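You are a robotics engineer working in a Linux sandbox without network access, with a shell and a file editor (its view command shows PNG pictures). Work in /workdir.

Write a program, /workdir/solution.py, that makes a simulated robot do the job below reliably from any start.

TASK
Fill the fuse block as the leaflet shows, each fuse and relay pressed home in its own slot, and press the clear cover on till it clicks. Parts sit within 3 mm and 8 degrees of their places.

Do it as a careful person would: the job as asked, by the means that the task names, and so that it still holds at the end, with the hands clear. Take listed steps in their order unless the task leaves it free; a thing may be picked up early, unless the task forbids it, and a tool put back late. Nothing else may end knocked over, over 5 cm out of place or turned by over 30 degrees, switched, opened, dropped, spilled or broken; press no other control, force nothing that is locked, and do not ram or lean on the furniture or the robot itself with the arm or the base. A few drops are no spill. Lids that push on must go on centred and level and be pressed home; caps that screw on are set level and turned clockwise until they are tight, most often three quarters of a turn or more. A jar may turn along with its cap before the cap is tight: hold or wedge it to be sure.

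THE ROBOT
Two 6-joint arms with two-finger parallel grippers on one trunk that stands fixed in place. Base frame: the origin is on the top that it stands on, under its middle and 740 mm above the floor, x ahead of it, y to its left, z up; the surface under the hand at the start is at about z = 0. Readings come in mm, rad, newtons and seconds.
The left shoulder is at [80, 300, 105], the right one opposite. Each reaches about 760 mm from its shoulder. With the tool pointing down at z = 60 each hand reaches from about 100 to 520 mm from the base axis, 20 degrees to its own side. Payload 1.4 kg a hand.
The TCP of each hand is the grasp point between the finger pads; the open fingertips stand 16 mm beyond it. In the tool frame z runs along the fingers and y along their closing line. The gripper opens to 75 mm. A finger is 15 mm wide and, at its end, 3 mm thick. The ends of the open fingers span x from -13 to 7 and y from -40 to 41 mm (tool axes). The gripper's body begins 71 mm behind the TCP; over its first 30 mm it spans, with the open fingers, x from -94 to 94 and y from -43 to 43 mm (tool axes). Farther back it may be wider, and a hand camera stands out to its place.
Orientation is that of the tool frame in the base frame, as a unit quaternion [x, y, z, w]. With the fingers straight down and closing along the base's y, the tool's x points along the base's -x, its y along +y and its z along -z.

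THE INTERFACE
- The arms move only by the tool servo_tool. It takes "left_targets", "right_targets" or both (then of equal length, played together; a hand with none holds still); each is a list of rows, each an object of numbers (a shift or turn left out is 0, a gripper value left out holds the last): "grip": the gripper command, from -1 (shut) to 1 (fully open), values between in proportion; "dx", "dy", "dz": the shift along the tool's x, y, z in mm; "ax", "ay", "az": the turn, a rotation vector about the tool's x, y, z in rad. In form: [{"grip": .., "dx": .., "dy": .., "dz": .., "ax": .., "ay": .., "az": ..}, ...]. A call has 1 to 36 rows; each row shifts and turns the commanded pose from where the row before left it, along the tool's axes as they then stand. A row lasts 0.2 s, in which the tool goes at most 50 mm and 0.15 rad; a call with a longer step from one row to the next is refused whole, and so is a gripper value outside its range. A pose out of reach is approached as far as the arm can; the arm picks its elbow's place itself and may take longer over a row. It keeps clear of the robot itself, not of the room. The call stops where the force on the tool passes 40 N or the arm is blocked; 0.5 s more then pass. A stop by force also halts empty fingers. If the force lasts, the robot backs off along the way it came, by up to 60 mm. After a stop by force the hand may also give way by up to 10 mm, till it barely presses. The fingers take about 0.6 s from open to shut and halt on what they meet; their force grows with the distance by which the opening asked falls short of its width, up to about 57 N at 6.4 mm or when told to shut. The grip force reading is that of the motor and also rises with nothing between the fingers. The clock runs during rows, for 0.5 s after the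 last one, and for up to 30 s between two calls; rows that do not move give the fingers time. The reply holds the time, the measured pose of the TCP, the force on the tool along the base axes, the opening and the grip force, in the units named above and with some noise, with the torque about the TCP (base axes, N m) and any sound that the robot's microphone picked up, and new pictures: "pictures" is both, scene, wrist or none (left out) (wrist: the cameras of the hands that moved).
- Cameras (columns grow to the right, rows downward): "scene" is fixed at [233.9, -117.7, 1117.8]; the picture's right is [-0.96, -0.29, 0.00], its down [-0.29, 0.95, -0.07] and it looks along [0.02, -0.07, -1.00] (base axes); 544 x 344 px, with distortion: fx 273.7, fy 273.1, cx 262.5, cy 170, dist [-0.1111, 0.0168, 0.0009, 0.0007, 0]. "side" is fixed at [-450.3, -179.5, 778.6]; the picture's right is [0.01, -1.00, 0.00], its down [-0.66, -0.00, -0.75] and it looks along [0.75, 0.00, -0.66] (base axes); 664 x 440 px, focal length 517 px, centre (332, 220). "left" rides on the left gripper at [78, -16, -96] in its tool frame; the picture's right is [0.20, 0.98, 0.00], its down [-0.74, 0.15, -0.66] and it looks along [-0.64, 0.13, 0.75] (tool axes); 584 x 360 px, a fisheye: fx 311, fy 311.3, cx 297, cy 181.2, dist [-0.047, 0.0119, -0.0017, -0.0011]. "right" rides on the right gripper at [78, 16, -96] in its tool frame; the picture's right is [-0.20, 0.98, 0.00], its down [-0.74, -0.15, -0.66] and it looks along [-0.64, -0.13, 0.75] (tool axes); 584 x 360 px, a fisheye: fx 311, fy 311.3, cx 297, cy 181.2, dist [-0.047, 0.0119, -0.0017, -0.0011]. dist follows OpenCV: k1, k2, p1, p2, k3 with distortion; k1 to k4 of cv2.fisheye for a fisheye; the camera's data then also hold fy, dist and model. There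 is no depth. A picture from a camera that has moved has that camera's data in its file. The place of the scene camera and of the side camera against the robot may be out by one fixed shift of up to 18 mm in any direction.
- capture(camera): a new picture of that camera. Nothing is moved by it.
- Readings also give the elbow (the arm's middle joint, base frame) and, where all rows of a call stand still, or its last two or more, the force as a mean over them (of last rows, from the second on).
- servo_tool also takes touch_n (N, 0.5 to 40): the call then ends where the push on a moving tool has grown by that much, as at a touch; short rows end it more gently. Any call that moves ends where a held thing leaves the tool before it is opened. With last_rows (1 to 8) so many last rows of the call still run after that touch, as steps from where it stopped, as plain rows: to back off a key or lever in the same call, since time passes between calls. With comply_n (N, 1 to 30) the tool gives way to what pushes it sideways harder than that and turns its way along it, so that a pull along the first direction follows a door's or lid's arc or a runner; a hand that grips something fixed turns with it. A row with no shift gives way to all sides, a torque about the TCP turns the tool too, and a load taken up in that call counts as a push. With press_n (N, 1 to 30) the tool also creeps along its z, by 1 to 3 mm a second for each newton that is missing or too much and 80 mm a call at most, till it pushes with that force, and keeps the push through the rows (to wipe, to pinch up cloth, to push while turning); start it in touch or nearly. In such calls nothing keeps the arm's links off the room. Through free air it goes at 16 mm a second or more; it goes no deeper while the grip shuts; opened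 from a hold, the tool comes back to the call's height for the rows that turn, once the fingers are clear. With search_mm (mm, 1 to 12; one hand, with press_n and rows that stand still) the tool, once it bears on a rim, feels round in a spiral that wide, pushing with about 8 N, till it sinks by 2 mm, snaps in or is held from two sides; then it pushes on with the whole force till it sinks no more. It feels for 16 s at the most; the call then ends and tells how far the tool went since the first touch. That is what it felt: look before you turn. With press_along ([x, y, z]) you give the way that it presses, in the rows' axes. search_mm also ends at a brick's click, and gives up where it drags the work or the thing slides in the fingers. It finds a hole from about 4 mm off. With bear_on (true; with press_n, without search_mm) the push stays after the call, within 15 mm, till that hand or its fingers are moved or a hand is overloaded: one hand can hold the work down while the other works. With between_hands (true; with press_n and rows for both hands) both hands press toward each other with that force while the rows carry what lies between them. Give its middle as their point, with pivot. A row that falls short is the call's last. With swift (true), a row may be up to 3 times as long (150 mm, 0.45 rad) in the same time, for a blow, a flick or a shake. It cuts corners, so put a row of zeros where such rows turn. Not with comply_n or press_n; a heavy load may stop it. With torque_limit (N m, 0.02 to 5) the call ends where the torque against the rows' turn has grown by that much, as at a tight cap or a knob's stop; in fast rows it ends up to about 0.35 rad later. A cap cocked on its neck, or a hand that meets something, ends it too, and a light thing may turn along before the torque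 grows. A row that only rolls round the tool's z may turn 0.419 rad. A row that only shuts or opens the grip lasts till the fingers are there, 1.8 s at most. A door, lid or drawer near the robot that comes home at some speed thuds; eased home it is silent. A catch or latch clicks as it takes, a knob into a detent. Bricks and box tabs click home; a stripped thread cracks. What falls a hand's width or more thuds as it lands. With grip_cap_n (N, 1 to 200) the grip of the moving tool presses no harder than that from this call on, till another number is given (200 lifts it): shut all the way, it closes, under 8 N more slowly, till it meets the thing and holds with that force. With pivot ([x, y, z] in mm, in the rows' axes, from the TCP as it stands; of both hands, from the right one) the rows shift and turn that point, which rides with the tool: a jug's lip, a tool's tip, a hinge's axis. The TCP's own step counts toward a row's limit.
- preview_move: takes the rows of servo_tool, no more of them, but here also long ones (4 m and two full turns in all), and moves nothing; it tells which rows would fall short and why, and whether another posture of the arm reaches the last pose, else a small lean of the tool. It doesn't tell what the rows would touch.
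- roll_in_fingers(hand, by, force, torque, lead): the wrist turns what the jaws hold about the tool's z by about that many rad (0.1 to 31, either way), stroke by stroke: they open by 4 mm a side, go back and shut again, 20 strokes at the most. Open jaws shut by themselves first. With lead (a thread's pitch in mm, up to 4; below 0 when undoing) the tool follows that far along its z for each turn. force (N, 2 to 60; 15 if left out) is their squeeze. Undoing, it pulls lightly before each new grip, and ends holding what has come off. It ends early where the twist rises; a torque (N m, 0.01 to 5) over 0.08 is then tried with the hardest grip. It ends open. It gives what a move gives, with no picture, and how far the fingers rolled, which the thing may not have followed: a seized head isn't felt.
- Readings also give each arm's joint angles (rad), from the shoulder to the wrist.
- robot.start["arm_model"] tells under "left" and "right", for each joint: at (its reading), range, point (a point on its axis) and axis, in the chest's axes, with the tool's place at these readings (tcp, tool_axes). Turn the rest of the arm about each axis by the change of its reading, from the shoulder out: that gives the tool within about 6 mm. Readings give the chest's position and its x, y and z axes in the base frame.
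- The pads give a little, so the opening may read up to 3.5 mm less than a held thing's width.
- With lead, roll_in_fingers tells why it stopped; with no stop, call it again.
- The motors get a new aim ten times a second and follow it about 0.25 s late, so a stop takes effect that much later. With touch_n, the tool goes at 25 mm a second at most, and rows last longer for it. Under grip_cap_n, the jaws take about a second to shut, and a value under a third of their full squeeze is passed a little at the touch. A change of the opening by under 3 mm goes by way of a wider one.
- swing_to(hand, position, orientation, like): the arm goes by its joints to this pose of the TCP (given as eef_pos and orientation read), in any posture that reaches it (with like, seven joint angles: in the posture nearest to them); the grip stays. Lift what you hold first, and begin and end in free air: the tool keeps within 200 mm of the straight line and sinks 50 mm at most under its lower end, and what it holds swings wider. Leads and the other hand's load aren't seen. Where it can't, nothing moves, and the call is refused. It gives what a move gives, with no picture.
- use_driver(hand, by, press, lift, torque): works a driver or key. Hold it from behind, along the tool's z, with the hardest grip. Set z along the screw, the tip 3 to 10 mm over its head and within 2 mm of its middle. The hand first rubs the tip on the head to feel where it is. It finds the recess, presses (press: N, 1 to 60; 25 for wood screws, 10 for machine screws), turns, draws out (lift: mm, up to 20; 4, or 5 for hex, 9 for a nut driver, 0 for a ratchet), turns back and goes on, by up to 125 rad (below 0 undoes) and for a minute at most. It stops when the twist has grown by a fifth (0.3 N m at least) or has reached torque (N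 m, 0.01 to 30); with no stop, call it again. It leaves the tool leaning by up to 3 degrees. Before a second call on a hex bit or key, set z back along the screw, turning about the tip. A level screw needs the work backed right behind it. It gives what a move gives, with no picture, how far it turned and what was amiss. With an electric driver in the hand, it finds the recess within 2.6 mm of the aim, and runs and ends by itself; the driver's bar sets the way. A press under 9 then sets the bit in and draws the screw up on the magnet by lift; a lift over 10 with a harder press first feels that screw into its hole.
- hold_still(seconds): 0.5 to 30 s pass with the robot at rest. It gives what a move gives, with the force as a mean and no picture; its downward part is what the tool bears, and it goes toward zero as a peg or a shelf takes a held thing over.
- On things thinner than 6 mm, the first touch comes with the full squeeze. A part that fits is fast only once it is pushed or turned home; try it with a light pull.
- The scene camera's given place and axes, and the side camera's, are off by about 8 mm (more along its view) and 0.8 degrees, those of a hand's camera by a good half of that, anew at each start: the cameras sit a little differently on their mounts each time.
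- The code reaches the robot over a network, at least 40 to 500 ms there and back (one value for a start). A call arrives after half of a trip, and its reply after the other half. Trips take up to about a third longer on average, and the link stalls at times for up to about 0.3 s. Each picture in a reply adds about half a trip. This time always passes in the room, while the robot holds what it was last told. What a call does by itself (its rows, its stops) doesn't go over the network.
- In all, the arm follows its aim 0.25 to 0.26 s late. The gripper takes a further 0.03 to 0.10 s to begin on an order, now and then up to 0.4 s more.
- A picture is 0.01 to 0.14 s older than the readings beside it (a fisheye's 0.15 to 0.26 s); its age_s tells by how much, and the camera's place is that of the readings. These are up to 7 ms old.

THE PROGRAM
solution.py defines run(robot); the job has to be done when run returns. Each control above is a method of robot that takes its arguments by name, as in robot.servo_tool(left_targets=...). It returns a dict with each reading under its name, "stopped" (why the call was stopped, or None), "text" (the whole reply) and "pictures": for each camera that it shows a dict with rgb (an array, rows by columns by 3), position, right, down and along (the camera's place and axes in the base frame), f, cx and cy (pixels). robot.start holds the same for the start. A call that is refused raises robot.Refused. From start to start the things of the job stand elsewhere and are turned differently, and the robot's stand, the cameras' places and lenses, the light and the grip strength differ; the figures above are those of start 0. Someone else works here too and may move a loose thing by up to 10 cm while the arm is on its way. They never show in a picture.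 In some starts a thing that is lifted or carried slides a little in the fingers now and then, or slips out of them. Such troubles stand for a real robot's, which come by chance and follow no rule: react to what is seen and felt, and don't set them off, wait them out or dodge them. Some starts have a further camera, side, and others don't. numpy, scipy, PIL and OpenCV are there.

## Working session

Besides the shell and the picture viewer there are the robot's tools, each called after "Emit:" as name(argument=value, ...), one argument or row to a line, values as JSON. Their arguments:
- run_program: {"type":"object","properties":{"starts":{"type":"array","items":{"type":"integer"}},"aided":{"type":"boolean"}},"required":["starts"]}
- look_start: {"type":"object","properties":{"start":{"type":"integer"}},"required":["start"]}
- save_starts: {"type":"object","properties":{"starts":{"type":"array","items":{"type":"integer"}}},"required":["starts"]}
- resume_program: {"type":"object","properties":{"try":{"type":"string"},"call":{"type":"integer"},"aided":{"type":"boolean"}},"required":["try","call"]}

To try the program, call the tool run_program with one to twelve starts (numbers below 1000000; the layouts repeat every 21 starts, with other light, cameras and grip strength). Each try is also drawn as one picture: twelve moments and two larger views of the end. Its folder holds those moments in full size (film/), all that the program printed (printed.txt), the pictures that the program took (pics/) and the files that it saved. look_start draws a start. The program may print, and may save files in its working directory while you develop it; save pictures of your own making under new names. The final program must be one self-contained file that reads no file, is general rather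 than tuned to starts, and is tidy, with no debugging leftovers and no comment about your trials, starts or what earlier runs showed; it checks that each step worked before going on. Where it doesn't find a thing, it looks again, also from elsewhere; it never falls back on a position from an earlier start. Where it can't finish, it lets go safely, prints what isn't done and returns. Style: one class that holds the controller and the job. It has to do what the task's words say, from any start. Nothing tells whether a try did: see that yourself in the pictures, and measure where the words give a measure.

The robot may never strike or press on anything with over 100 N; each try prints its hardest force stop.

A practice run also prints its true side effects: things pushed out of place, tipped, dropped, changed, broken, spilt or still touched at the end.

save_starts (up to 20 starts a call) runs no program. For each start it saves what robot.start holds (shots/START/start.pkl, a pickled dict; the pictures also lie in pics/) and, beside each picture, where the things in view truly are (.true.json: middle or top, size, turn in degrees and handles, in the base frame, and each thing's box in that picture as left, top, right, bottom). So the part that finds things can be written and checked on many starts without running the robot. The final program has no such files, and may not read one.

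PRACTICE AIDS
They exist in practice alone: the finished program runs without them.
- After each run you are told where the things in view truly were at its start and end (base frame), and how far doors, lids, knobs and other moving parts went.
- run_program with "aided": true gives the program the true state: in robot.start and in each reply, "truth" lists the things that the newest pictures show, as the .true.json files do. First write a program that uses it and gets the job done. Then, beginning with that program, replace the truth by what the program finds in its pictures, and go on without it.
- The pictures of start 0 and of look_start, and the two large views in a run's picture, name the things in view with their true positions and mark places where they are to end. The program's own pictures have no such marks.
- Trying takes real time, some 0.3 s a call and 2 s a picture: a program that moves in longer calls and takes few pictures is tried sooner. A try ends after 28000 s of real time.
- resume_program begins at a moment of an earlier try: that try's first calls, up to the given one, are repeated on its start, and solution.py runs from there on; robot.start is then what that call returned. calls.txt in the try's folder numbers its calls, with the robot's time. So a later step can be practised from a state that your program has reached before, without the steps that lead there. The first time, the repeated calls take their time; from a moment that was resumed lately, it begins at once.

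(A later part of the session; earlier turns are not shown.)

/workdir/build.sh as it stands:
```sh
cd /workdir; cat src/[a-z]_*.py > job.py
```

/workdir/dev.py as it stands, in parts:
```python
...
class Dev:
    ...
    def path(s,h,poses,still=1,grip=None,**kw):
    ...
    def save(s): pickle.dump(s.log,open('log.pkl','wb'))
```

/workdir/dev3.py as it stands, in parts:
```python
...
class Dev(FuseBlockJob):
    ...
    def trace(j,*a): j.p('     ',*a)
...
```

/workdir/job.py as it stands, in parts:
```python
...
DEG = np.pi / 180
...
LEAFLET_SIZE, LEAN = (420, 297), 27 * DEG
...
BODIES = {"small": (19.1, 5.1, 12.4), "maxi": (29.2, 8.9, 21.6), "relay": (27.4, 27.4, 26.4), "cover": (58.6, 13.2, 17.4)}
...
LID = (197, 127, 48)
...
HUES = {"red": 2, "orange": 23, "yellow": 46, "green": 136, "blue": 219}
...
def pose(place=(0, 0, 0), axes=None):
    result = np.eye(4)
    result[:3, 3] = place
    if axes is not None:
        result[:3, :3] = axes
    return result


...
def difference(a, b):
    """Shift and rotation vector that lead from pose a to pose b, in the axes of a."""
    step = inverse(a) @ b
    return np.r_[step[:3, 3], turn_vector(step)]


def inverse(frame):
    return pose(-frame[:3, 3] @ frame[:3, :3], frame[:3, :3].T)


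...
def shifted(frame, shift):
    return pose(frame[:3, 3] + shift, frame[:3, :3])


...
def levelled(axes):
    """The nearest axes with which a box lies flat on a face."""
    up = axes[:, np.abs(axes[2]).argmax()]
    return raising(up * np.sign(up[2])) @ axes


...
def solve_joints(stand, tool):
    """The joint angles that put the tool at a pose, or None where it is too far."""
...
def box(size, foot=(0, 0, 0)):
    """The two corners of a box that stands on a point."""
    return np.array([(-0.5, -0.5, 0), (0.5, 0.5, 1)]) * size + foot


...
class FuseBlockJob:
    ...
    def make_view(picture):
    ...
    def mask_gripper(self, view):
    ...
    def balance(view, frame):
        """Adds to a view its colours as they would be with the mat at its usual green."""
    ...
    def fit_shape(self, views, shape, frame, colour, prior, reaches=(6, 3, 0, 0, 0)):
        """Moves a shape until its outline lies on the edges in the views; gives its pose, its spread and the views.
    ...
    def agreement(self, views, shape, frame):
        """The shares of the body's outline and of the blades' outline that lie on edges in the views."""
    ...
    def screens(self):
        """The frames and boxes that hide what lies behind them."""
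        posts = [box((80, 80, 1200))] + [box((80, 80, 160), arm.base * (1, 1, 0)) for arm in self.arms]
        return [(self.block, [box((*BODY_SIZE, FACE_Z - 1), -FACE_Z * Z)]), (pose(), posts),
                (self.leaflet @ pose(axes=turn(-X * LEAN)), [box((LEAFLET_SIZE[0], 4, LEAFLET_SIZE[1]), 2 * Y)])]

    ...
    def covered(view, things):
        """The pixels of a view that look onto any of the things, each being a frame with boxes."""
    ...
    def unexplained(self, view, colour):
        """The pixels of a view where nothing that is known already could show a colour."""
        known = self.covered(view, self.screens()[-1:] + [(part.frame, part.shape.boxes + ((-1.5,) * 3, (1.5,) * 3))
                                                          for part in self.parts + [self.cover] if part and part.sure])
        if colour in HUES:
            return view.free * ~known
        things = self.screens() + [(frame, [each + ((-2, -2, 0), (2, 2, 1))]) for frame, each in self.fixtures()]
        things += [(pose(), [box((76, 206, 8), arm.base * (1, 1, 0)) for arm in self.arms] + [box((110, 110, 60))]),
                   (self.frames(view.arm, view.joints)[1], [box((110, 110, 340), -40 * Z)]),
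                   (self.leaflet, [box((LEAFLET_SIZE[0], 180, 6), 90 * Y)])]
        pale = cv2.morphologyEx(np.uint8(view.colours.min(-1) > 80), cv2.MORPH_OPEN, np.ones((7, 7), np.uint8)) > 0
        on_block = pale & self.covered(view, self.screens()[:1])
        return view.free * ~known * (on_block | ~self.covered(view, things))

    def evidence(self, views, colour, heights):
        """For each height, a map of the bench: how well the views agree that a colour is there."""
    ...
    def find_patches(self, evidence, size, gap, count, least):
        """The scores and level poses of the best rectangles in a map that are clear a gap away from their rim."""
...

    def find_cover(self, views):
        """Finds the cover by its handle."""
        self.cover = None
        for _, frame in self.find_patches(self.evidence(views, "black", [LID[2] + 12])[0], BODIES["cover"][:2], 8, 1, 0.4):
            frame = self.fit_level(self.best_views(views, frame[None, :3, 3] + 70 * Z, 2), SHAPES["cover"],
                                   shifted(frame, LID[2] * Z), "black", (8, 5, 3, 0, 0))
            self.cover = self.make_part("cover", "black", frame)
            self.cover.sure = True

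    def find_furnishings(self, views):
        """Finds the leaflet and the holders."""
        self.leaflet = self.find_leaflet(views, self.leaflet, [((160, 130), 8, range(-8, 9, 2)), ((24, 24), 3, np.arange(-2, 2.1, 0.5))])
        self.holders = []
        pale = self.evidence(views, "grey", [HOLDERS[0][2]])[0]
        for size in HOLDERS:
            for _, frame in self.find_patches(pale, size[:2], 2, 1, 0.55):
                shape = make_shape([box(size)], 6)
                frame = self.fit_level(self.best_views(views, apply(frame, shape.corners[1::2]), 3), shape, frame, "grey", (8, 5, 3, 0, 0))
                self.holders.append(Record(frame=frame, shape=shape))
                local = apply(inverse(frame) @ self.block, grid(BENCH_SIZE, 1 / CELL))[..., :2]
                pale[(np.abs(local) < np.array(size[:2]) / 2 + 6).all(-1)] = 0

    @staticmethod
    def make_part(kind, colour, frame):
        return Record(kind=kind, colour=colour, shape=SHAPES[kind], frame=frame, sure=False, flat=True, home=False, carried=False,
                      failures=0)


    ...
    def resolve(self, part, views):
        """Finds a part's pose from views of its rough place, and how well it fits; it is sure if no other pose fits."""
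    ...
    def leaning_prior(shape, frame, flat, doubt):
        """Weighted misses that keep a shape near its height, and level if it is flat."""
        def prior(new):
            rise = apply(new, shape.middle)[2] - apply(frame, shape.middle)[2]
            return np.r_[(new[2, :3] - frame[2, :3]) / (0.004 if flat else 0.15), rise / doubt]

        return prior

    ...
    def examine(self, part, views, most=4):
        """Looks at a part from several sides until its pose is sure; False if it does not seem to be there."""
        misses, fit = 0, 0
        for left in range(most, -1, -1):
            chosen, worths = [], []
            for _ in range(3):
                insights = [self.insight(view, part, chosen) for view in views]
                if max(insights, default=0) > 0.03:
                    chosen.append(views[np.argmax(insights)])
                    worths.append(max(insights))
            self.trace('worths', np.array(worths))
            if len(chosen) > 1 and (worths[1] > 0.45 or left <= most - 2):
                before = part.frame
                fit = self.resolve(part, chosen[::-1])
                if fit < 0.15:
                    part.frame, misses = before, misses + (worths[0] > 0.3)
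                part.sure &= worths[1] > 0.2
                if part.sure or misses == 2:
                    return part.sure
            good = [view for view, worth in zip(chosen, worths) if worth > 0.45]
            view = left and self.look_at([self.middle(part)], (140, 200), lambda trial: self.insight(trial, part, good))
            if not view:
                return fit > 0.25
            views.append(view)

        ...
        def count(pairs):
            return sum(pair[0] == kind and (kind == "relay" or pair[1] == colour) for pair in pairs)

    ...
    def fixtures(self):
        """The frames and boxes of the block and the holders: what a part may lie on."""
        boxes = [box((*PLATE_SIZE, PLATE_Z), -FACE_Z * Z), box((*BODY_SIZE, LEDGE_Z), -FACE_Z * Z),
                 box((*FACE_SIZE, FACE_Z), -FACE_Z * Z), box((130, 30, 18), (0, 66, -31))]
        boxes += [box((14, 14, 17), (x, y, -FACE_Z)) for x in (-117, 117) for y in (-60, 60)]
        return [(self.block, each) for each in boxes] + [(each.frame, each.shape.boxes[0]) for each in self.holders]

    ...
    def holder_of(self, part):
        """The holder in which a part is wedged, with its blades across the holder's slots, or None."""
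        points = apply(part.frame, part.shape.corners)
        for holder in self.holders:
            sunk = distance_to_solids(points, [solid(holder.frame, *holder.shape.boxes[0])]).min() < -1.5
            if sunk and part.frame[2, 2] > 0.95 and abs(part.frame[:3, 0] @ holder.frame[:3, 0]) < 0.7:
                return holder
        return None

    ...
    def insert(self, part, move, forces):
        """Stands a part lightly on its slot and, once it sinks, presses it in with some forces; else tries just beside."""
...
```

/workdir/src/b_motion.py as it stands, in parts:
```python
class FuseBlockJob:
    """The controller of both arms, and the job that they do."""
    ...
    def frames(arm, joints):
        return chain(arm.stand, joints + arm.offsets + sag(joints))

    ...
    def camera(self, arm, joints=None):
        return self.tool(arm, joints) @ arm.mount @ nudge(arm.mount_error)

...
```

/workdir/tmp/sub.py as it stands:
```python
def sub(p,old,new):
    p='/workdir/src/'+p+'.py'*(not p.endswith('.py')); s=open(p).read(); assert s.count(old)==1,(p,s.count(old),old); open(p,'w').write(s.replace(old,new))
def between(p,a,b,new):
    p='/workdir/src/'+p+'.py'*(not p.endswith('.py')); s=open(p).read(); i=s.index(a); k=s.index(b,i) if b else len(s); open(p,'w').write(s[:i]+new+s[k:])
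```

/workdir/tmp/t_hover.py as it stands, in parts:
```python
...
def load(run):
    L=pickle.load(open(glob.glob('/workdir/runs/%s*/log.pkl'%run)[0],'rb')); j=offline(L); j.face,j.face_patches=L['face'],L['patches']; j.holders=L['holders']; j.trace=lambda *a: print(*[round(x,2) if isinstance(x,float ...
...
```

View /workdir/tmp/v1.png

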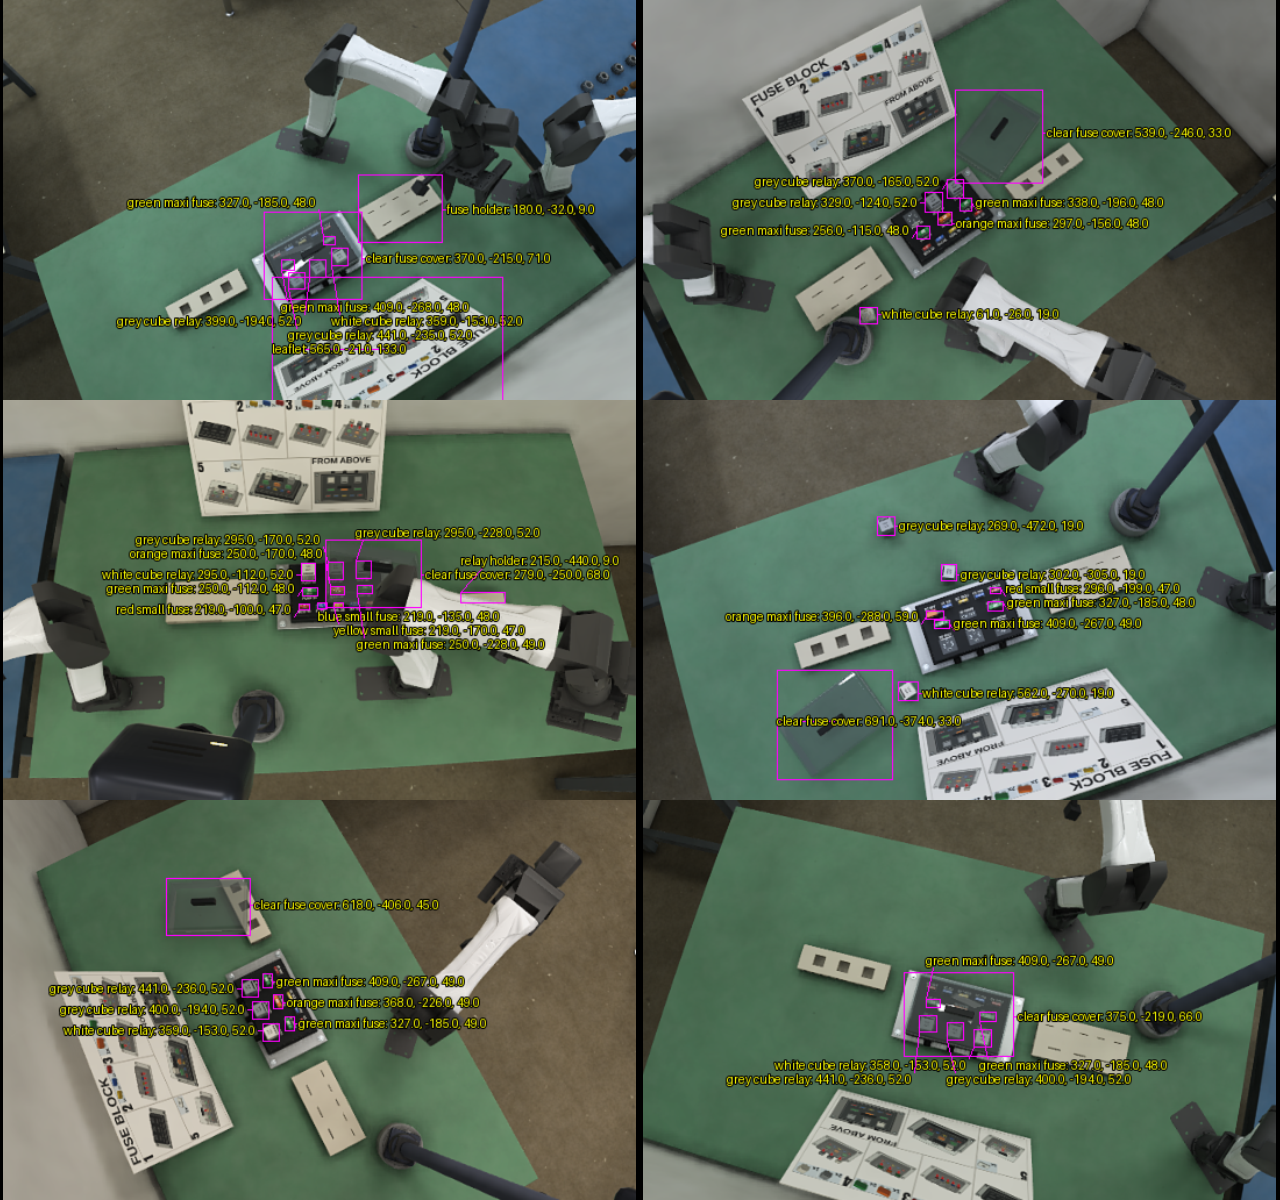

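```bash
cd /workdir; ls runs/046_start64/pics | grep png | awk -F_ '$1>=722' | head -14 | tr '\n' ' '; echo; ls runs/046_start76/pics | grep png | awk -F_ '$1>=553' | head -10 | tr '\n' ' '; echo; ls runs/046_start52/pics | grep png | awk -F_ '$1>=738' | head -10| tr '\n' ' '; python3 - <<'E'
import glob,os
from PIL import Image
def pick(s,n,k,skip=0):
    f=sorted(glob.glob('runs/046_start%d/pics/*.png'%s),key=lambda p:int(os.path.basename(p).split('_')[0]))
    return [p for p in f if int(os.path.basename(p).split('_')[0])>=n][skip:skip+k]
fs=pick(64,726,4)+pick(52,744,3)+pick(76,556,2)
m=Image.new('RGB',(584*3,360*3))
for i,p in enumerate(fs): m.paste(Image.open(p),(i%3*584,i//3*360))
m.save('tmp/v1.png'); print(fs)
E
```

```text
1000_right.png 1003_right.png 1006_right.png 1009_right.png 1012_right.png 1015_right.png 1019_right.png 1022_right.png 1025_right.png 1029_right.png 1036_right.png 1042_left.png 1045_left.png 722_right.png 
558_right.png 561_right.png 565_right.png 574_right.png 580_right.png 584_right.png 588_right.png 596_right.png 599_right.png 615_right.png 
742_right.png 746_right.png 749_right.png 752_right.png 755_right.png 758_right.png 761_right.png 764_right.png 767_right.png 770_right.png ['runs/046_start64/pics/728_right.png', 'runs/046_start64/pics/736_right.png', 'runs/046_start64/pics/740_right.png', 'runs/046_start64/pics/744_right.png', 'runs/046_start52/pics/746_right.png', 'runs/046_start52/pics/749_right.png', 'runs/046_start52/pics/752_right.png', 'runs/046_start76/pics/558_right.png', 'runs/046_start76/pics/561_right.png']
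```

View /workdir/tmp/v1.png

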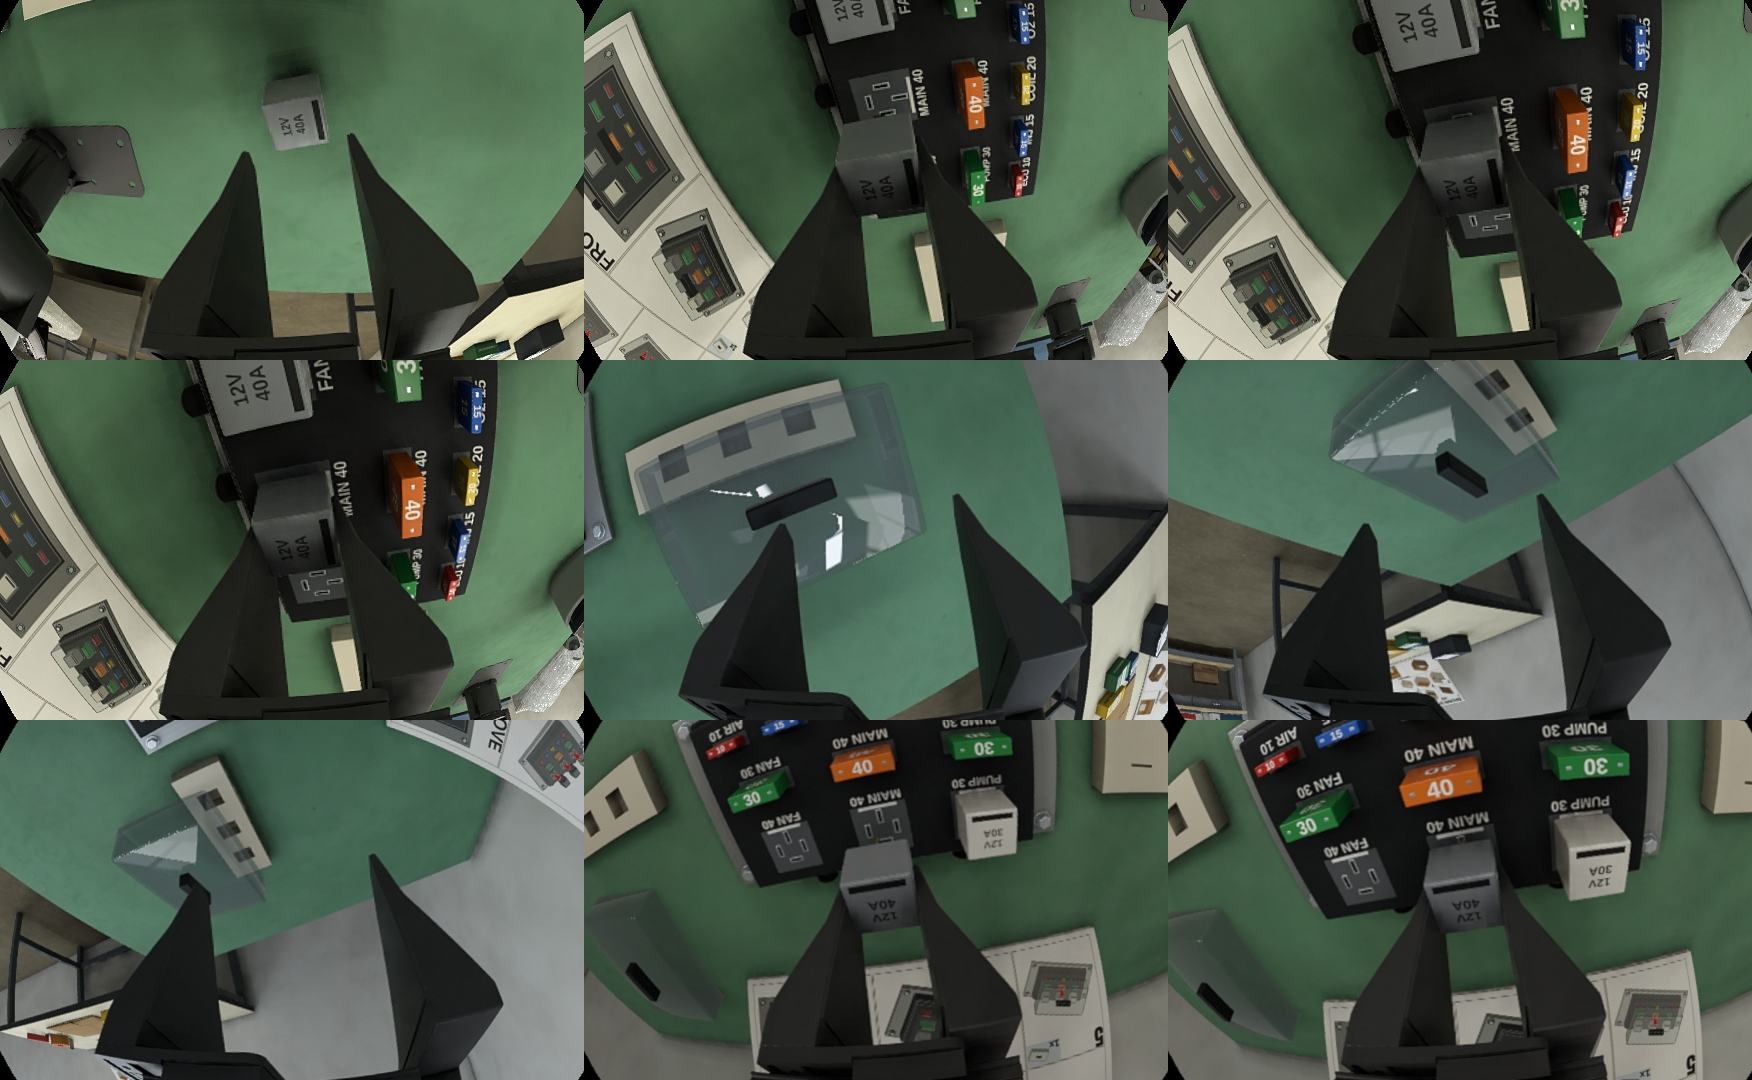

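```bash
cd /workdir; cat > tmp/pick.py <<'E'
import glob,os,json,sys
from PIL import Image
def pics(run,t0,k=99):
    calls={int(l.split()[0]):float(l.split()[1]) for l in open('/workdir/runs/%s/calls.txt'%run)}
    f=sorted(glob.glob('/workdir/runs/%s/pics/*.png'%run),key=lambda p:int(os.path.basename(p).split('_')[0]))
    return [p for p in f if calls.get(int(os.path.basename(p).split('_')[0]),0)>=t0][:k]
def sheet(fs,out,cols=3):
    m=Image.new('RGB',(584*cols,360*((len(fs)+cols-1)//cols)))
    for i,p in enumerate(fs): m.paste(Image.open(p),(i%cols*584,i//cols*360))
    m.save(out); print([os.path.basename(p) for p in fs])
E
grep "MOVE.*cover" runs/046_start64/out.txt | head -2; cat runs/046_start64/pics/728_right.json | head -c 600; tail -2 runs/046_start64/calls.txt; python3 - <<'E'
import sys; sys.path.insert(0,'tmp')
from pick import *
f=sorted(glob.glob('runs/046_start64/pics/*.png'),key=lambda p:int(os.path.basename(p).split('_')[0]))
g=sorted(glob.glob('runs/046_start52/pics/*.png'),key=lambda p:int(os.path.basename(p).split('_')[0]))
n=lambda p:int(os.path.basename(p).split('_')[0])
print(n(f[-1]),n(g[-1]))
sheet([p for p in f if n(p)>=772][:3]+[p for p in g if n(p)>=790][:6],'tmp/v1.png')
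E
```

```text
MOVE n 713 t 1484 black cover at [286. 177.  12.] right  y 1 0 open 27.20 27.20 HOME [ 0.  0. 36.]
MOVE n 961 t 2092 black cover at [-559.  -39.   13.] right askew x 65 65 open 74.76 72.60 to [345. 165.   4.]
{"position": [201.3, -503.8, 176.1], "right": [0.1191, -0.9929, 0.0095], "down": [-0.7589, -0.0849, 0.6455], "along": [-0.6402, -0.0841, -0.7636], "f": 311.0, "cx": 297.0, "cy": 181.2, "fy": 311.3, "dist": [-0.047, 0.0119, -0.0017, -0.0011], "model": "fisheye", "age_s": 0.18}977 2148.7 s servo_tool
978 2153.2 s servo_tool
1045 847
['776_right.png', '779_right.png', '791_right.png', '804_right.png', '807_right.png', '810_right.png', '813_right.png', '816_right.png', '819_right.png']
```

View /workdir/tmp/v1.png

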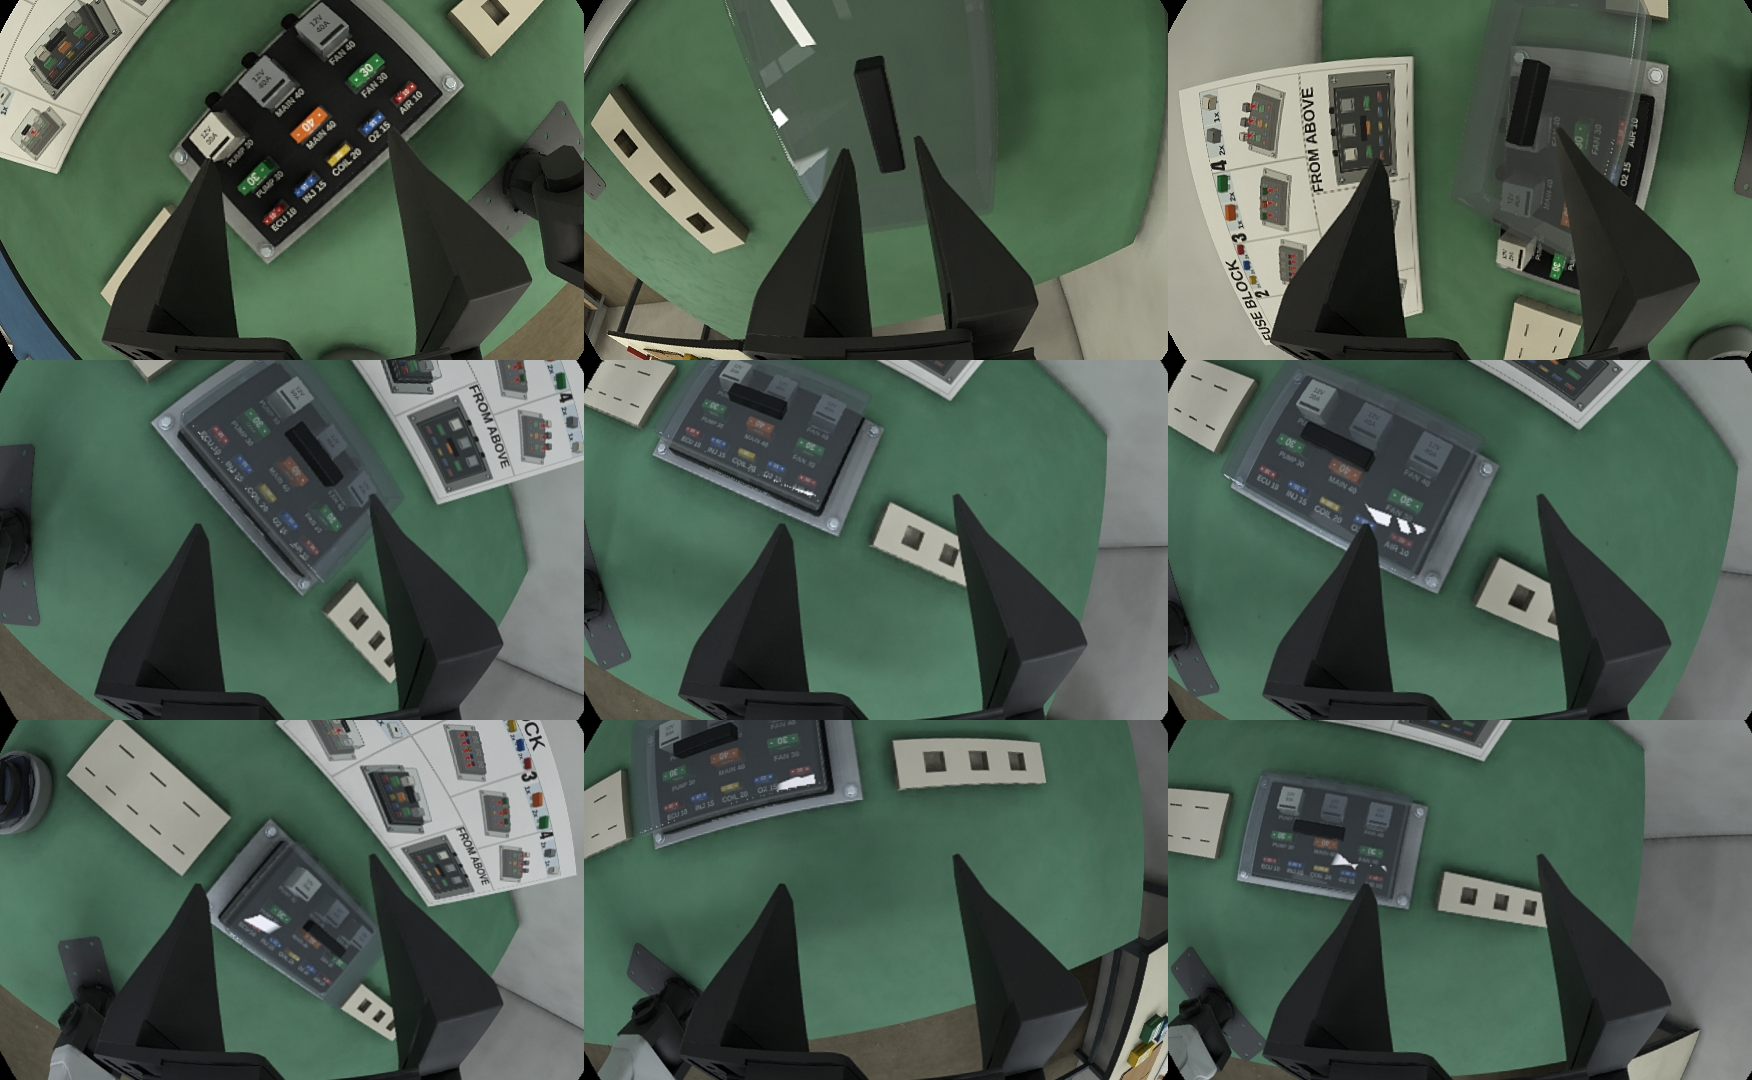

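```bash
cd /workdir; cat devutil.py | head -70; find runs tmp -name "*.pkl" ! -name "state_*" ! -name "log.pkl" -size +2M -printf '%p %s\n' | head -40; ls runs/046_start64/state_* | tail -14 | tr '\n' ' '; ls runs/046_start76/state_* | sed -n '18,26p' | tr '\n' ' '; df -h /workdir | tail -1
```

```text
import sys,pickle,copy,time; sys.path[:0]=['/workdir','/workdir/tmp']
from job import *
import job
np.set_printoptions(precision=2,suppress=True,linewidth=200)
def slim(v):
    d={k:x for k,x in vars(v).items() if k not in('grey','colours','off_mat','arm','free','rgb','paints','maps')}
    d['rgb']=v.rgb.astype(np.uint8); d['free']=v.free.astype(np.uint8); d['arm']=v.arm.name if v.arm else None
    return d
def fat(d):
    v=Record(**d); v.rgb=v.rgb.astype(np.float32); v.free=v.free.astype(np.float32); v.grey=cv2.cvtColor(v.rgb,cv2.COLOR_RGB2GRAY); v.paints={}; v.maps={}; return v
def all_truth(start):
    from cam import truth
    f=[t for t in start['truth'] if t['name']=='leaflet'][0]
    for s in range(21):
        T=truth(s)
        if sum(any(t['name']==u['name'] and t['centre']==u['centre'] for u in T) for t in start['truth'])>=len(start['truth'])-1: return s,T

def offline(L):
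    j=FuseBlockJob.__new__(FuseBlockJob); j.arms=L['arms']; j.block=L['block']; j.leaflet=L.get('leaflet'); j.holders=[]; j.parts=[]; j.cover=None
    j.busy=None
    for a in j.arms: a.parked=np.array([-a.sign*1.95,-0.4,1.7,1.3,0,0])
    j.face,j.face_patches=j.draw_face(); j.random=np.random.default_rng(0)
    return j
def wake(j,d):
    v=fat(d); v.arm=next((a for a in j.arms if a.name==d['arm']),None); j.balance(v,j.block); return v
def overlay(j,v,shape,frame,h=40,s=4,centre=None,flip=True):
    c=project(v,apply(frame,shape.middle) if centre is None else centre).round().astype(int)
    im=cv2.copyMakeBorder(v.rgb.astype(np.uint8)[:,:,::-1],400,400,400,400,0)
    c=np.clip(c,-200,700); im=im[c[1]+400-h:c[1]+400+h,c[0]+400-h:c[0]+400+h]
    im=cv2.resize(im,None,fx=s,fy=s,interpolation=cv2.INTER_CUBIC)
    ch,px,out=j.outline(v,shape,frame)
    for k,p in zip(ch,px): cv2.circle(im,tuple((((p-c+h+0.5)*s-0.5)*16).astype(int)),14,(0,255,255) if shape.on_body[k] else (255,0,255),-1,cv2.LINE_AA,4)
    return im[::-1,::-1].copy() if flip else im

class Spy:
    """counts calls, logs replies"""
    def __init__(s,robot,n=0): s.robot=robot; s.start=robot.start; s.n=n; s.Refused=robot.Refused; s.log=[]
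    def __getattr__(s,k):
        def f(**kw):
            r=getattr(s.robot,k)(**kw); s.n+=1; return r
        return f
def dump(j,name):
    r=j.robot; j.robot=None; rep=j.reply; j.reply={k:v for k,v in rep.items() if k!='pictures'}
    for a in j.arms:
        for v in a.sightings: v.paints={}; v.maps={}
    pickle.dump((vars(j),r.n),open(name,'wb')); j.robot=r; j.reply=rep
def restore(robot,name,cls=None):
    d,n=pickle.load(open(name,'rb')); cls=cls or FuseBlockJob; j=cls.__new__(cls); vars(j).update(d); j.robot=Spy(robot,n); return j
def load_truth(j,T,M):
    j.parts=[]; j.holders=[]
    for t in T:
        n=t['name']; R=turn(Z*t['yaw']*DEG)@turn(X*t['tilt']*DEG)
        if n in('fuse holder','relay holder'):
            j.holders.append(Record(frame=M@pose((*t['centre'][:2],0),R),shape=make_shape([box(HOLDERS[n[0]=='r'])]))); continue
        if n=='leaflet' or 'holder' in n or not ('fuse' in n or 'relay' in n): continue
        colour,kind=n.split()[:2]; kind={'cube':'relay','fuse':'cover'}.get(kind,kind); S=SHAPES[kind]; cm=(S.corners.min(0)+S.corners.max(0))/2
        f=pose(np.array(t['centre'])-R@cm,R); low=apply(f,S.corners)[:,2].min(); f[2,3]-=low-min((0,10,18),key=lambda z:abs(z-low)) if min(abs(low-z) for z in (0,10,18))<1.5 else 0
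        p=Record(kind=kind,colour='black' if kind=='cover' else colour,shape=S,frame=M@f,sure=True,flat=True,home=False,carried=False,views=[])
        if kind=='cover': j.cover=p
        else: j.parts.append(p)
runs/012_start10/state.pkl 43257418
runs/017_start10/s3.pkl 43270962
runs/021_start10/s2.pkl 43569690
runs/014_start10/state.pkl 43257422
runs/028_start10/s5.pkl 43568880
runs/028_start10/s9.pkl 43569389
runs/028_start10/s8.pkl 43569138
runs/028_start10/s11.pkl 43569643
runs/019_start10/s1.pkl 43565584
runs/015_start10/s1.pkl 43272327
runs/015_start10/s0.pkl 43257416
runs/015_start10/s2.pkl 43273311
runs/023_start10/s6.pkl 43568574
tmp/cov.pkl 7585660
tmp/views.pkl 56012834
tmp/ba.pkl 57478632
tmp/cases.pkl 182468944
runs/046_start64/state_687.pkl runs/046_start64/state_713.pkl runs/046_start64/state_734.pkl runs/046_start64/state_829.pkl runs/046_start64/state_879.pkl runs/046_start64/state_885.pkl runs/046_start64/state_891.pkl runs/046_start64/state_897.pkl runs/046_start64/state_90.pkl runs/046_start64/state_903.pkl runs/046_start64/state_909.pkl runs/046_start64/state_915.pkl runs/046_start64/state_921.pkl runs/046_start64/state_976.pkl runs/046_start76/state_472.pkl runs/046_start76/state_495.pkl runs/046_start76/state_516.pkl runs/046_start76/state_541.pkl runs/046_start76/state_565.pkl runs/046_start76/state_580.pkl runs/046_start76/state_592.pkl runs/046_start76/state_607.pkl runs/046_start76/state_622.pkl /dev/vda        252G   17G   65G  21% /
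```

```bash
cd /workdir; cp -r src src_045; python3 - <<'E'
import sys; sys.path.insert(0,'tmp')
from sub import *
between('f_find','    def find_cover(self, views):','    def find_furnishings(self, views):','''    def find_cover(self, views):
        """Finds the cover by its handle, which is higher where the cover has come to lie on something."""
        self.cover, heights = None, LID[2] + np.arange(0, 61, 12)
        found = [(score - height / 400, shifted(frame, height * Z))
                 for height, level in zip(heights, self.evidence(views, "black", heights + 12))
                 for score, frame in self.find_patches(level, BODIES["cover"][:2], 8, 1, 0.4)]
        if found:
            self.cover = self.make_part("cover", "black", max(found, key=lambda each: each[0])[1])
            if not self.examine(self.cover, views):
                self.cover = None

    def resolve_cover(self, cover, views):
        """Finds the cover's pose from views of its rough place, and how well it fits."""
        shape = cover.shape
        prior = self.leaning_prior(shape, cover.frame, False, 15)
        frame, _, moved = self.fit_shape(views, shape, cover.frame, cover.colour, prior, (8, 5, 3, 3, 0))
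        cover.flat = frame[2, 3] < LID[2] + 4
        self.trace('cover', frame[:3, 3], frame[2, :2] / DEG)
        if cover.flat:
            frame = pose((*frame[:2, 3], LID[2]), levelled(frame[:3, :3]))
            frame, _, moved = self.fit_shape(views, shape, frame, cover.colour, self.leaning_prior(shape, frame, True, 0.5), (5, 3, 0, 0))
        edges = self.agreement(moved, shape, frame)[0]
        cover.frame, cover.sure = frame, edges > 0.5
        self.trace('cover', frame[:3, 3], edges)
        return edges

''')
sub('f_parts','''                fit = self.resolve(part, chosen[::-1])''','''                fit = (self.resolve_cover if part is self.cover else self.resolve)(part, chosen[::-1])''')
sub('f_find','''        things = self.screens() + [(frame, [each + ((-2, -2, 0), (2, 2, 1))]) for frame, each in self.fixtures()]
        things += [(pose(), [box((76, 206, 8), arm.base * (1, 1, 0)) for arm in self.arms] + [box((110, 110, 60))]),
                   (self.frames(view.arm, view.joints)[1], [box((110, 110, 340), -40 * Z)]),
                   (self.leaflet, [box((LEAFLET_SIZE[0], 180, 6), 90 * Y)])]
''','''        things = [(pose(), [box((76, 206, 8), arm.base * (1, 1, 0)) for arm in self.arms] + [box((110, 110, 60))]),
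                  (self.frames(view.arm, view.joints)[1], [box((110, 110, 340), -40 * Z)]),
                  (self.leaflet, [box((LEAFLET_SIZE[0], 180, 6), 90 * Y)]), self.screens()[1]]
        if colour == "black":
            return view.free * ~known * ~self.covered(view, things)
        things += [(frame, [each + ((-2, -2, 0), (2, 2, 1))]) for frame, each in self.fixtures()]
''')
sub('h_hand','''        for holder in self.holders:
            sunk''','''        for holder in self.holders if part.colour in HUES else ():
            sunk''')
E
cat tmp/sub.py; grep -n "def find_furnishings" src/*; sh build.sh; cat > tmp/t_cover.py <<'E'
import sys; sys.path.insert(0,'/workdir')
from devutil import *
import glob,os,json
from PIL import Image
num=lambda p:int(os.path.basename(p).split('_')[0].split('.')[0])
def views_of(j,run,lo,hi):
    out=[]
    for p in sorted(glob.glob('/workdir/runs/%s/pics/*t.png'%run),key=num):
        if not lo<=num(p)<=hi: continue
        d=json.load(open(p[:-3]+'json')); d['rgb']=np.array(Image.open(p).convert('RGB')); v=j.make_view(d)
        arm=next(a for a in j.arms if a.name in p[-12:]); 
        v.arm,v.joints,v.opening=arm,solve_joints(pose(arm.base),v.pose@inverse(arm.mount)),75.
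        v.pose=j.camera(arm,v.joints); j.mask_gripper(v); j.balance(v,j.block); out.append(v)
    return out
def job_at(run,k=0):
    st=sorted(glob.glob('/workdir/runs/%s/state_*.pkl'%run),key=lambda p:int(p.split('_')[-1][:-4]))[k]
    d,n=pickle.load(open(st,'rb')); j=FuseBlockJob.__new__(FuseBlockJob); vars(j).update(d); j.look_at=lambda *a:None
    j.trace=lambda *a: a[0]=='cover' and print('    ',*[np.round(x,2) if not isinstance(x,str) else x for x in a])
    return j,n
def scores(j,V):
    heights=LID[2]+np.arange(0,61,12); j.cover=None
    for h,l in zip(heights,j.evidence(V,'black',heights+12)):
        print('   ',h,[(round(float(s),2),f[:2,3].round().tolist()) for s,f in j.find_patches(l,BODIES['cover'][:2],8,2,0.3)])
if __name__=='__main__':
    for run in sys.argv[1:]:
        j,n=job_at(run); old=j.cover.frame; P=j.parts; j.parts=[]
        s=int(re.search(r'SURVEY (\d+)',open('/workdir/runs/%s/out.txt'%run).read())[1]); k=open('/workdir/runs/%s/out.txt'%run).read().split('peak')[0].count('scan')
        V=views_of(j,run,1,n)[:10+k]; print(run,len(V),old[:3,3].round(1))
        t=time.time(); scores(j,V); j.find_cover(V); print('  ->',j.cover and (difference(old,j.cover.frame)*(1,1,1,57,57,57),j.cover.sure,j.cover.flat),round(time.time()-t,1))
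E
python3 tmp/t_cover.py 045_start57 045_start58 045_start60 046_start64 046_start76 2>&1 | cut -c1-150
```

```text
def sub(p,old,new):
    p='/workdir/src/'+p+'.py'*(not p.endswith('.py')); s=open(p).read(); assert s.count(old)==1,(p,s.count(old),old); open(p,'w').write(s.replace(old,new))
def between(p,a,b,new):
    p='/workdir/src/'+p+'.py'*(not p.endswith('.py')); s=open(p).read(); i=s.index(a); k=s.index(b,i) if b else len(s); open(p,'w').write(s[:i]+new+s[k:])
src/f_find.py:173:    def find_furnishings(self, views):
045_start57 19 [ 741.7 -358.7   47.6]
    48 [(0.76, [739.0, -358.0]), (0.65, [126.0, 378.0])]
    60 [(0.68, [132.0, 363.0]), (0.63, [720.0, -356.0])]
    72 [(0.69, [141.0, 350.0]), (0.63, [-83.0, 116.0])]
    84 [(0.69, [149.0, 338.0]), (0.64, [-66.0, 112.0])]
    96 [(0.69, [156.0, 327.0]), (0.62, [-49.0, 108.0])]
    108 [(0.69, [164.0, 315.0]), (0.61, [56.0, 197.0])]
  -> None 6.4
045_start58 19 [ 538.4 -470.8   48. ]
    48 [(0.83, [540.0, -470.0]), (0.57, [328.0, -49.0])]
    60 [(0.55, [398.0, 455.0]), (0.5, [540.0, -467.0])]
    72 [(0.58, [395.0, 440.0]), (0.48, [230.0, 344.0])]
    84 [(0.61, [389.0, 425.0]), (0.47, [220.0, 314.0])]
    96 [(0.64, [386.0, 407.0]), (0.43, [217.0, 284.0])]
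    108 [(0.69, [380.0, 392.0]), (0.61, [501.0, -383.0])]
  -> None 5.8
045_start60 17 [ 509.7 -565.8   48.2]
    48 [(0.88, [511.0, -567.0]), (0.67, [303.0, 390.0])]
    60 [(0.81, [499.0, -558.0]), (0.72, [303.0, 378.0])]
    72 [(0.73, [303.0, 366.0]), (0.72, [481.0, -549.0])]
    84 [(0.74, [300.0, 353.0]), (0.72, [543.0, 354.0])]
    96 [(0.76, [297.0, 338.0]), (0.73, [525.0, 339.0])]
    108 [(0.77, [300.0, 326.0]), (0.74, [507.0, 327.0])]
  -> None 5.0
046_start64 18 [ 437.3 -457.1   47.3]
    48 [(0.86, [436.0, -457.0]), (0.69, [5.0, -786.0])]
    60 [(0.78, [430.0, -460.0]), (0.68, [8.0, -771.0])]
    72 [(0.69, [11.0, -759.0]), (0.61, [424.0, -463.0])]
    84 [(0.64, [17.0, -744.0]), (0.54, [-54.0, 109.0])]
    96 [(0.63, [21.0, -732.0]), (0.56, [-27.0, 85.0])]
    108 [(0.59, [113.0, -195.0]), (0.57, [24.0, -717.0])]
  -> None 5.1
046_start76 18 [ 715.7 -346.2   47.9]
    48 [(0.89, [714.0, -346.0]), (0.54, [438.0, -749.0])]
    60 [(0.76, [693.0, -346.0]), (0.6, [438.0, -723.0])]
    72 [(0.62, [438.0, -698.0]), (0.61, [489.0, 181.0])]
    84 [(0.61, [436.0, -674.0]), (0.45, [663.0, -346.0])]
    96 [(0.58, [434.0, -651.0]), (0.47, [118.0, -458.0])]
    108 [(0.53, [434.0, -626.0]), (0.44, [514.0, -693.0])]
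  -> None 5.1
```

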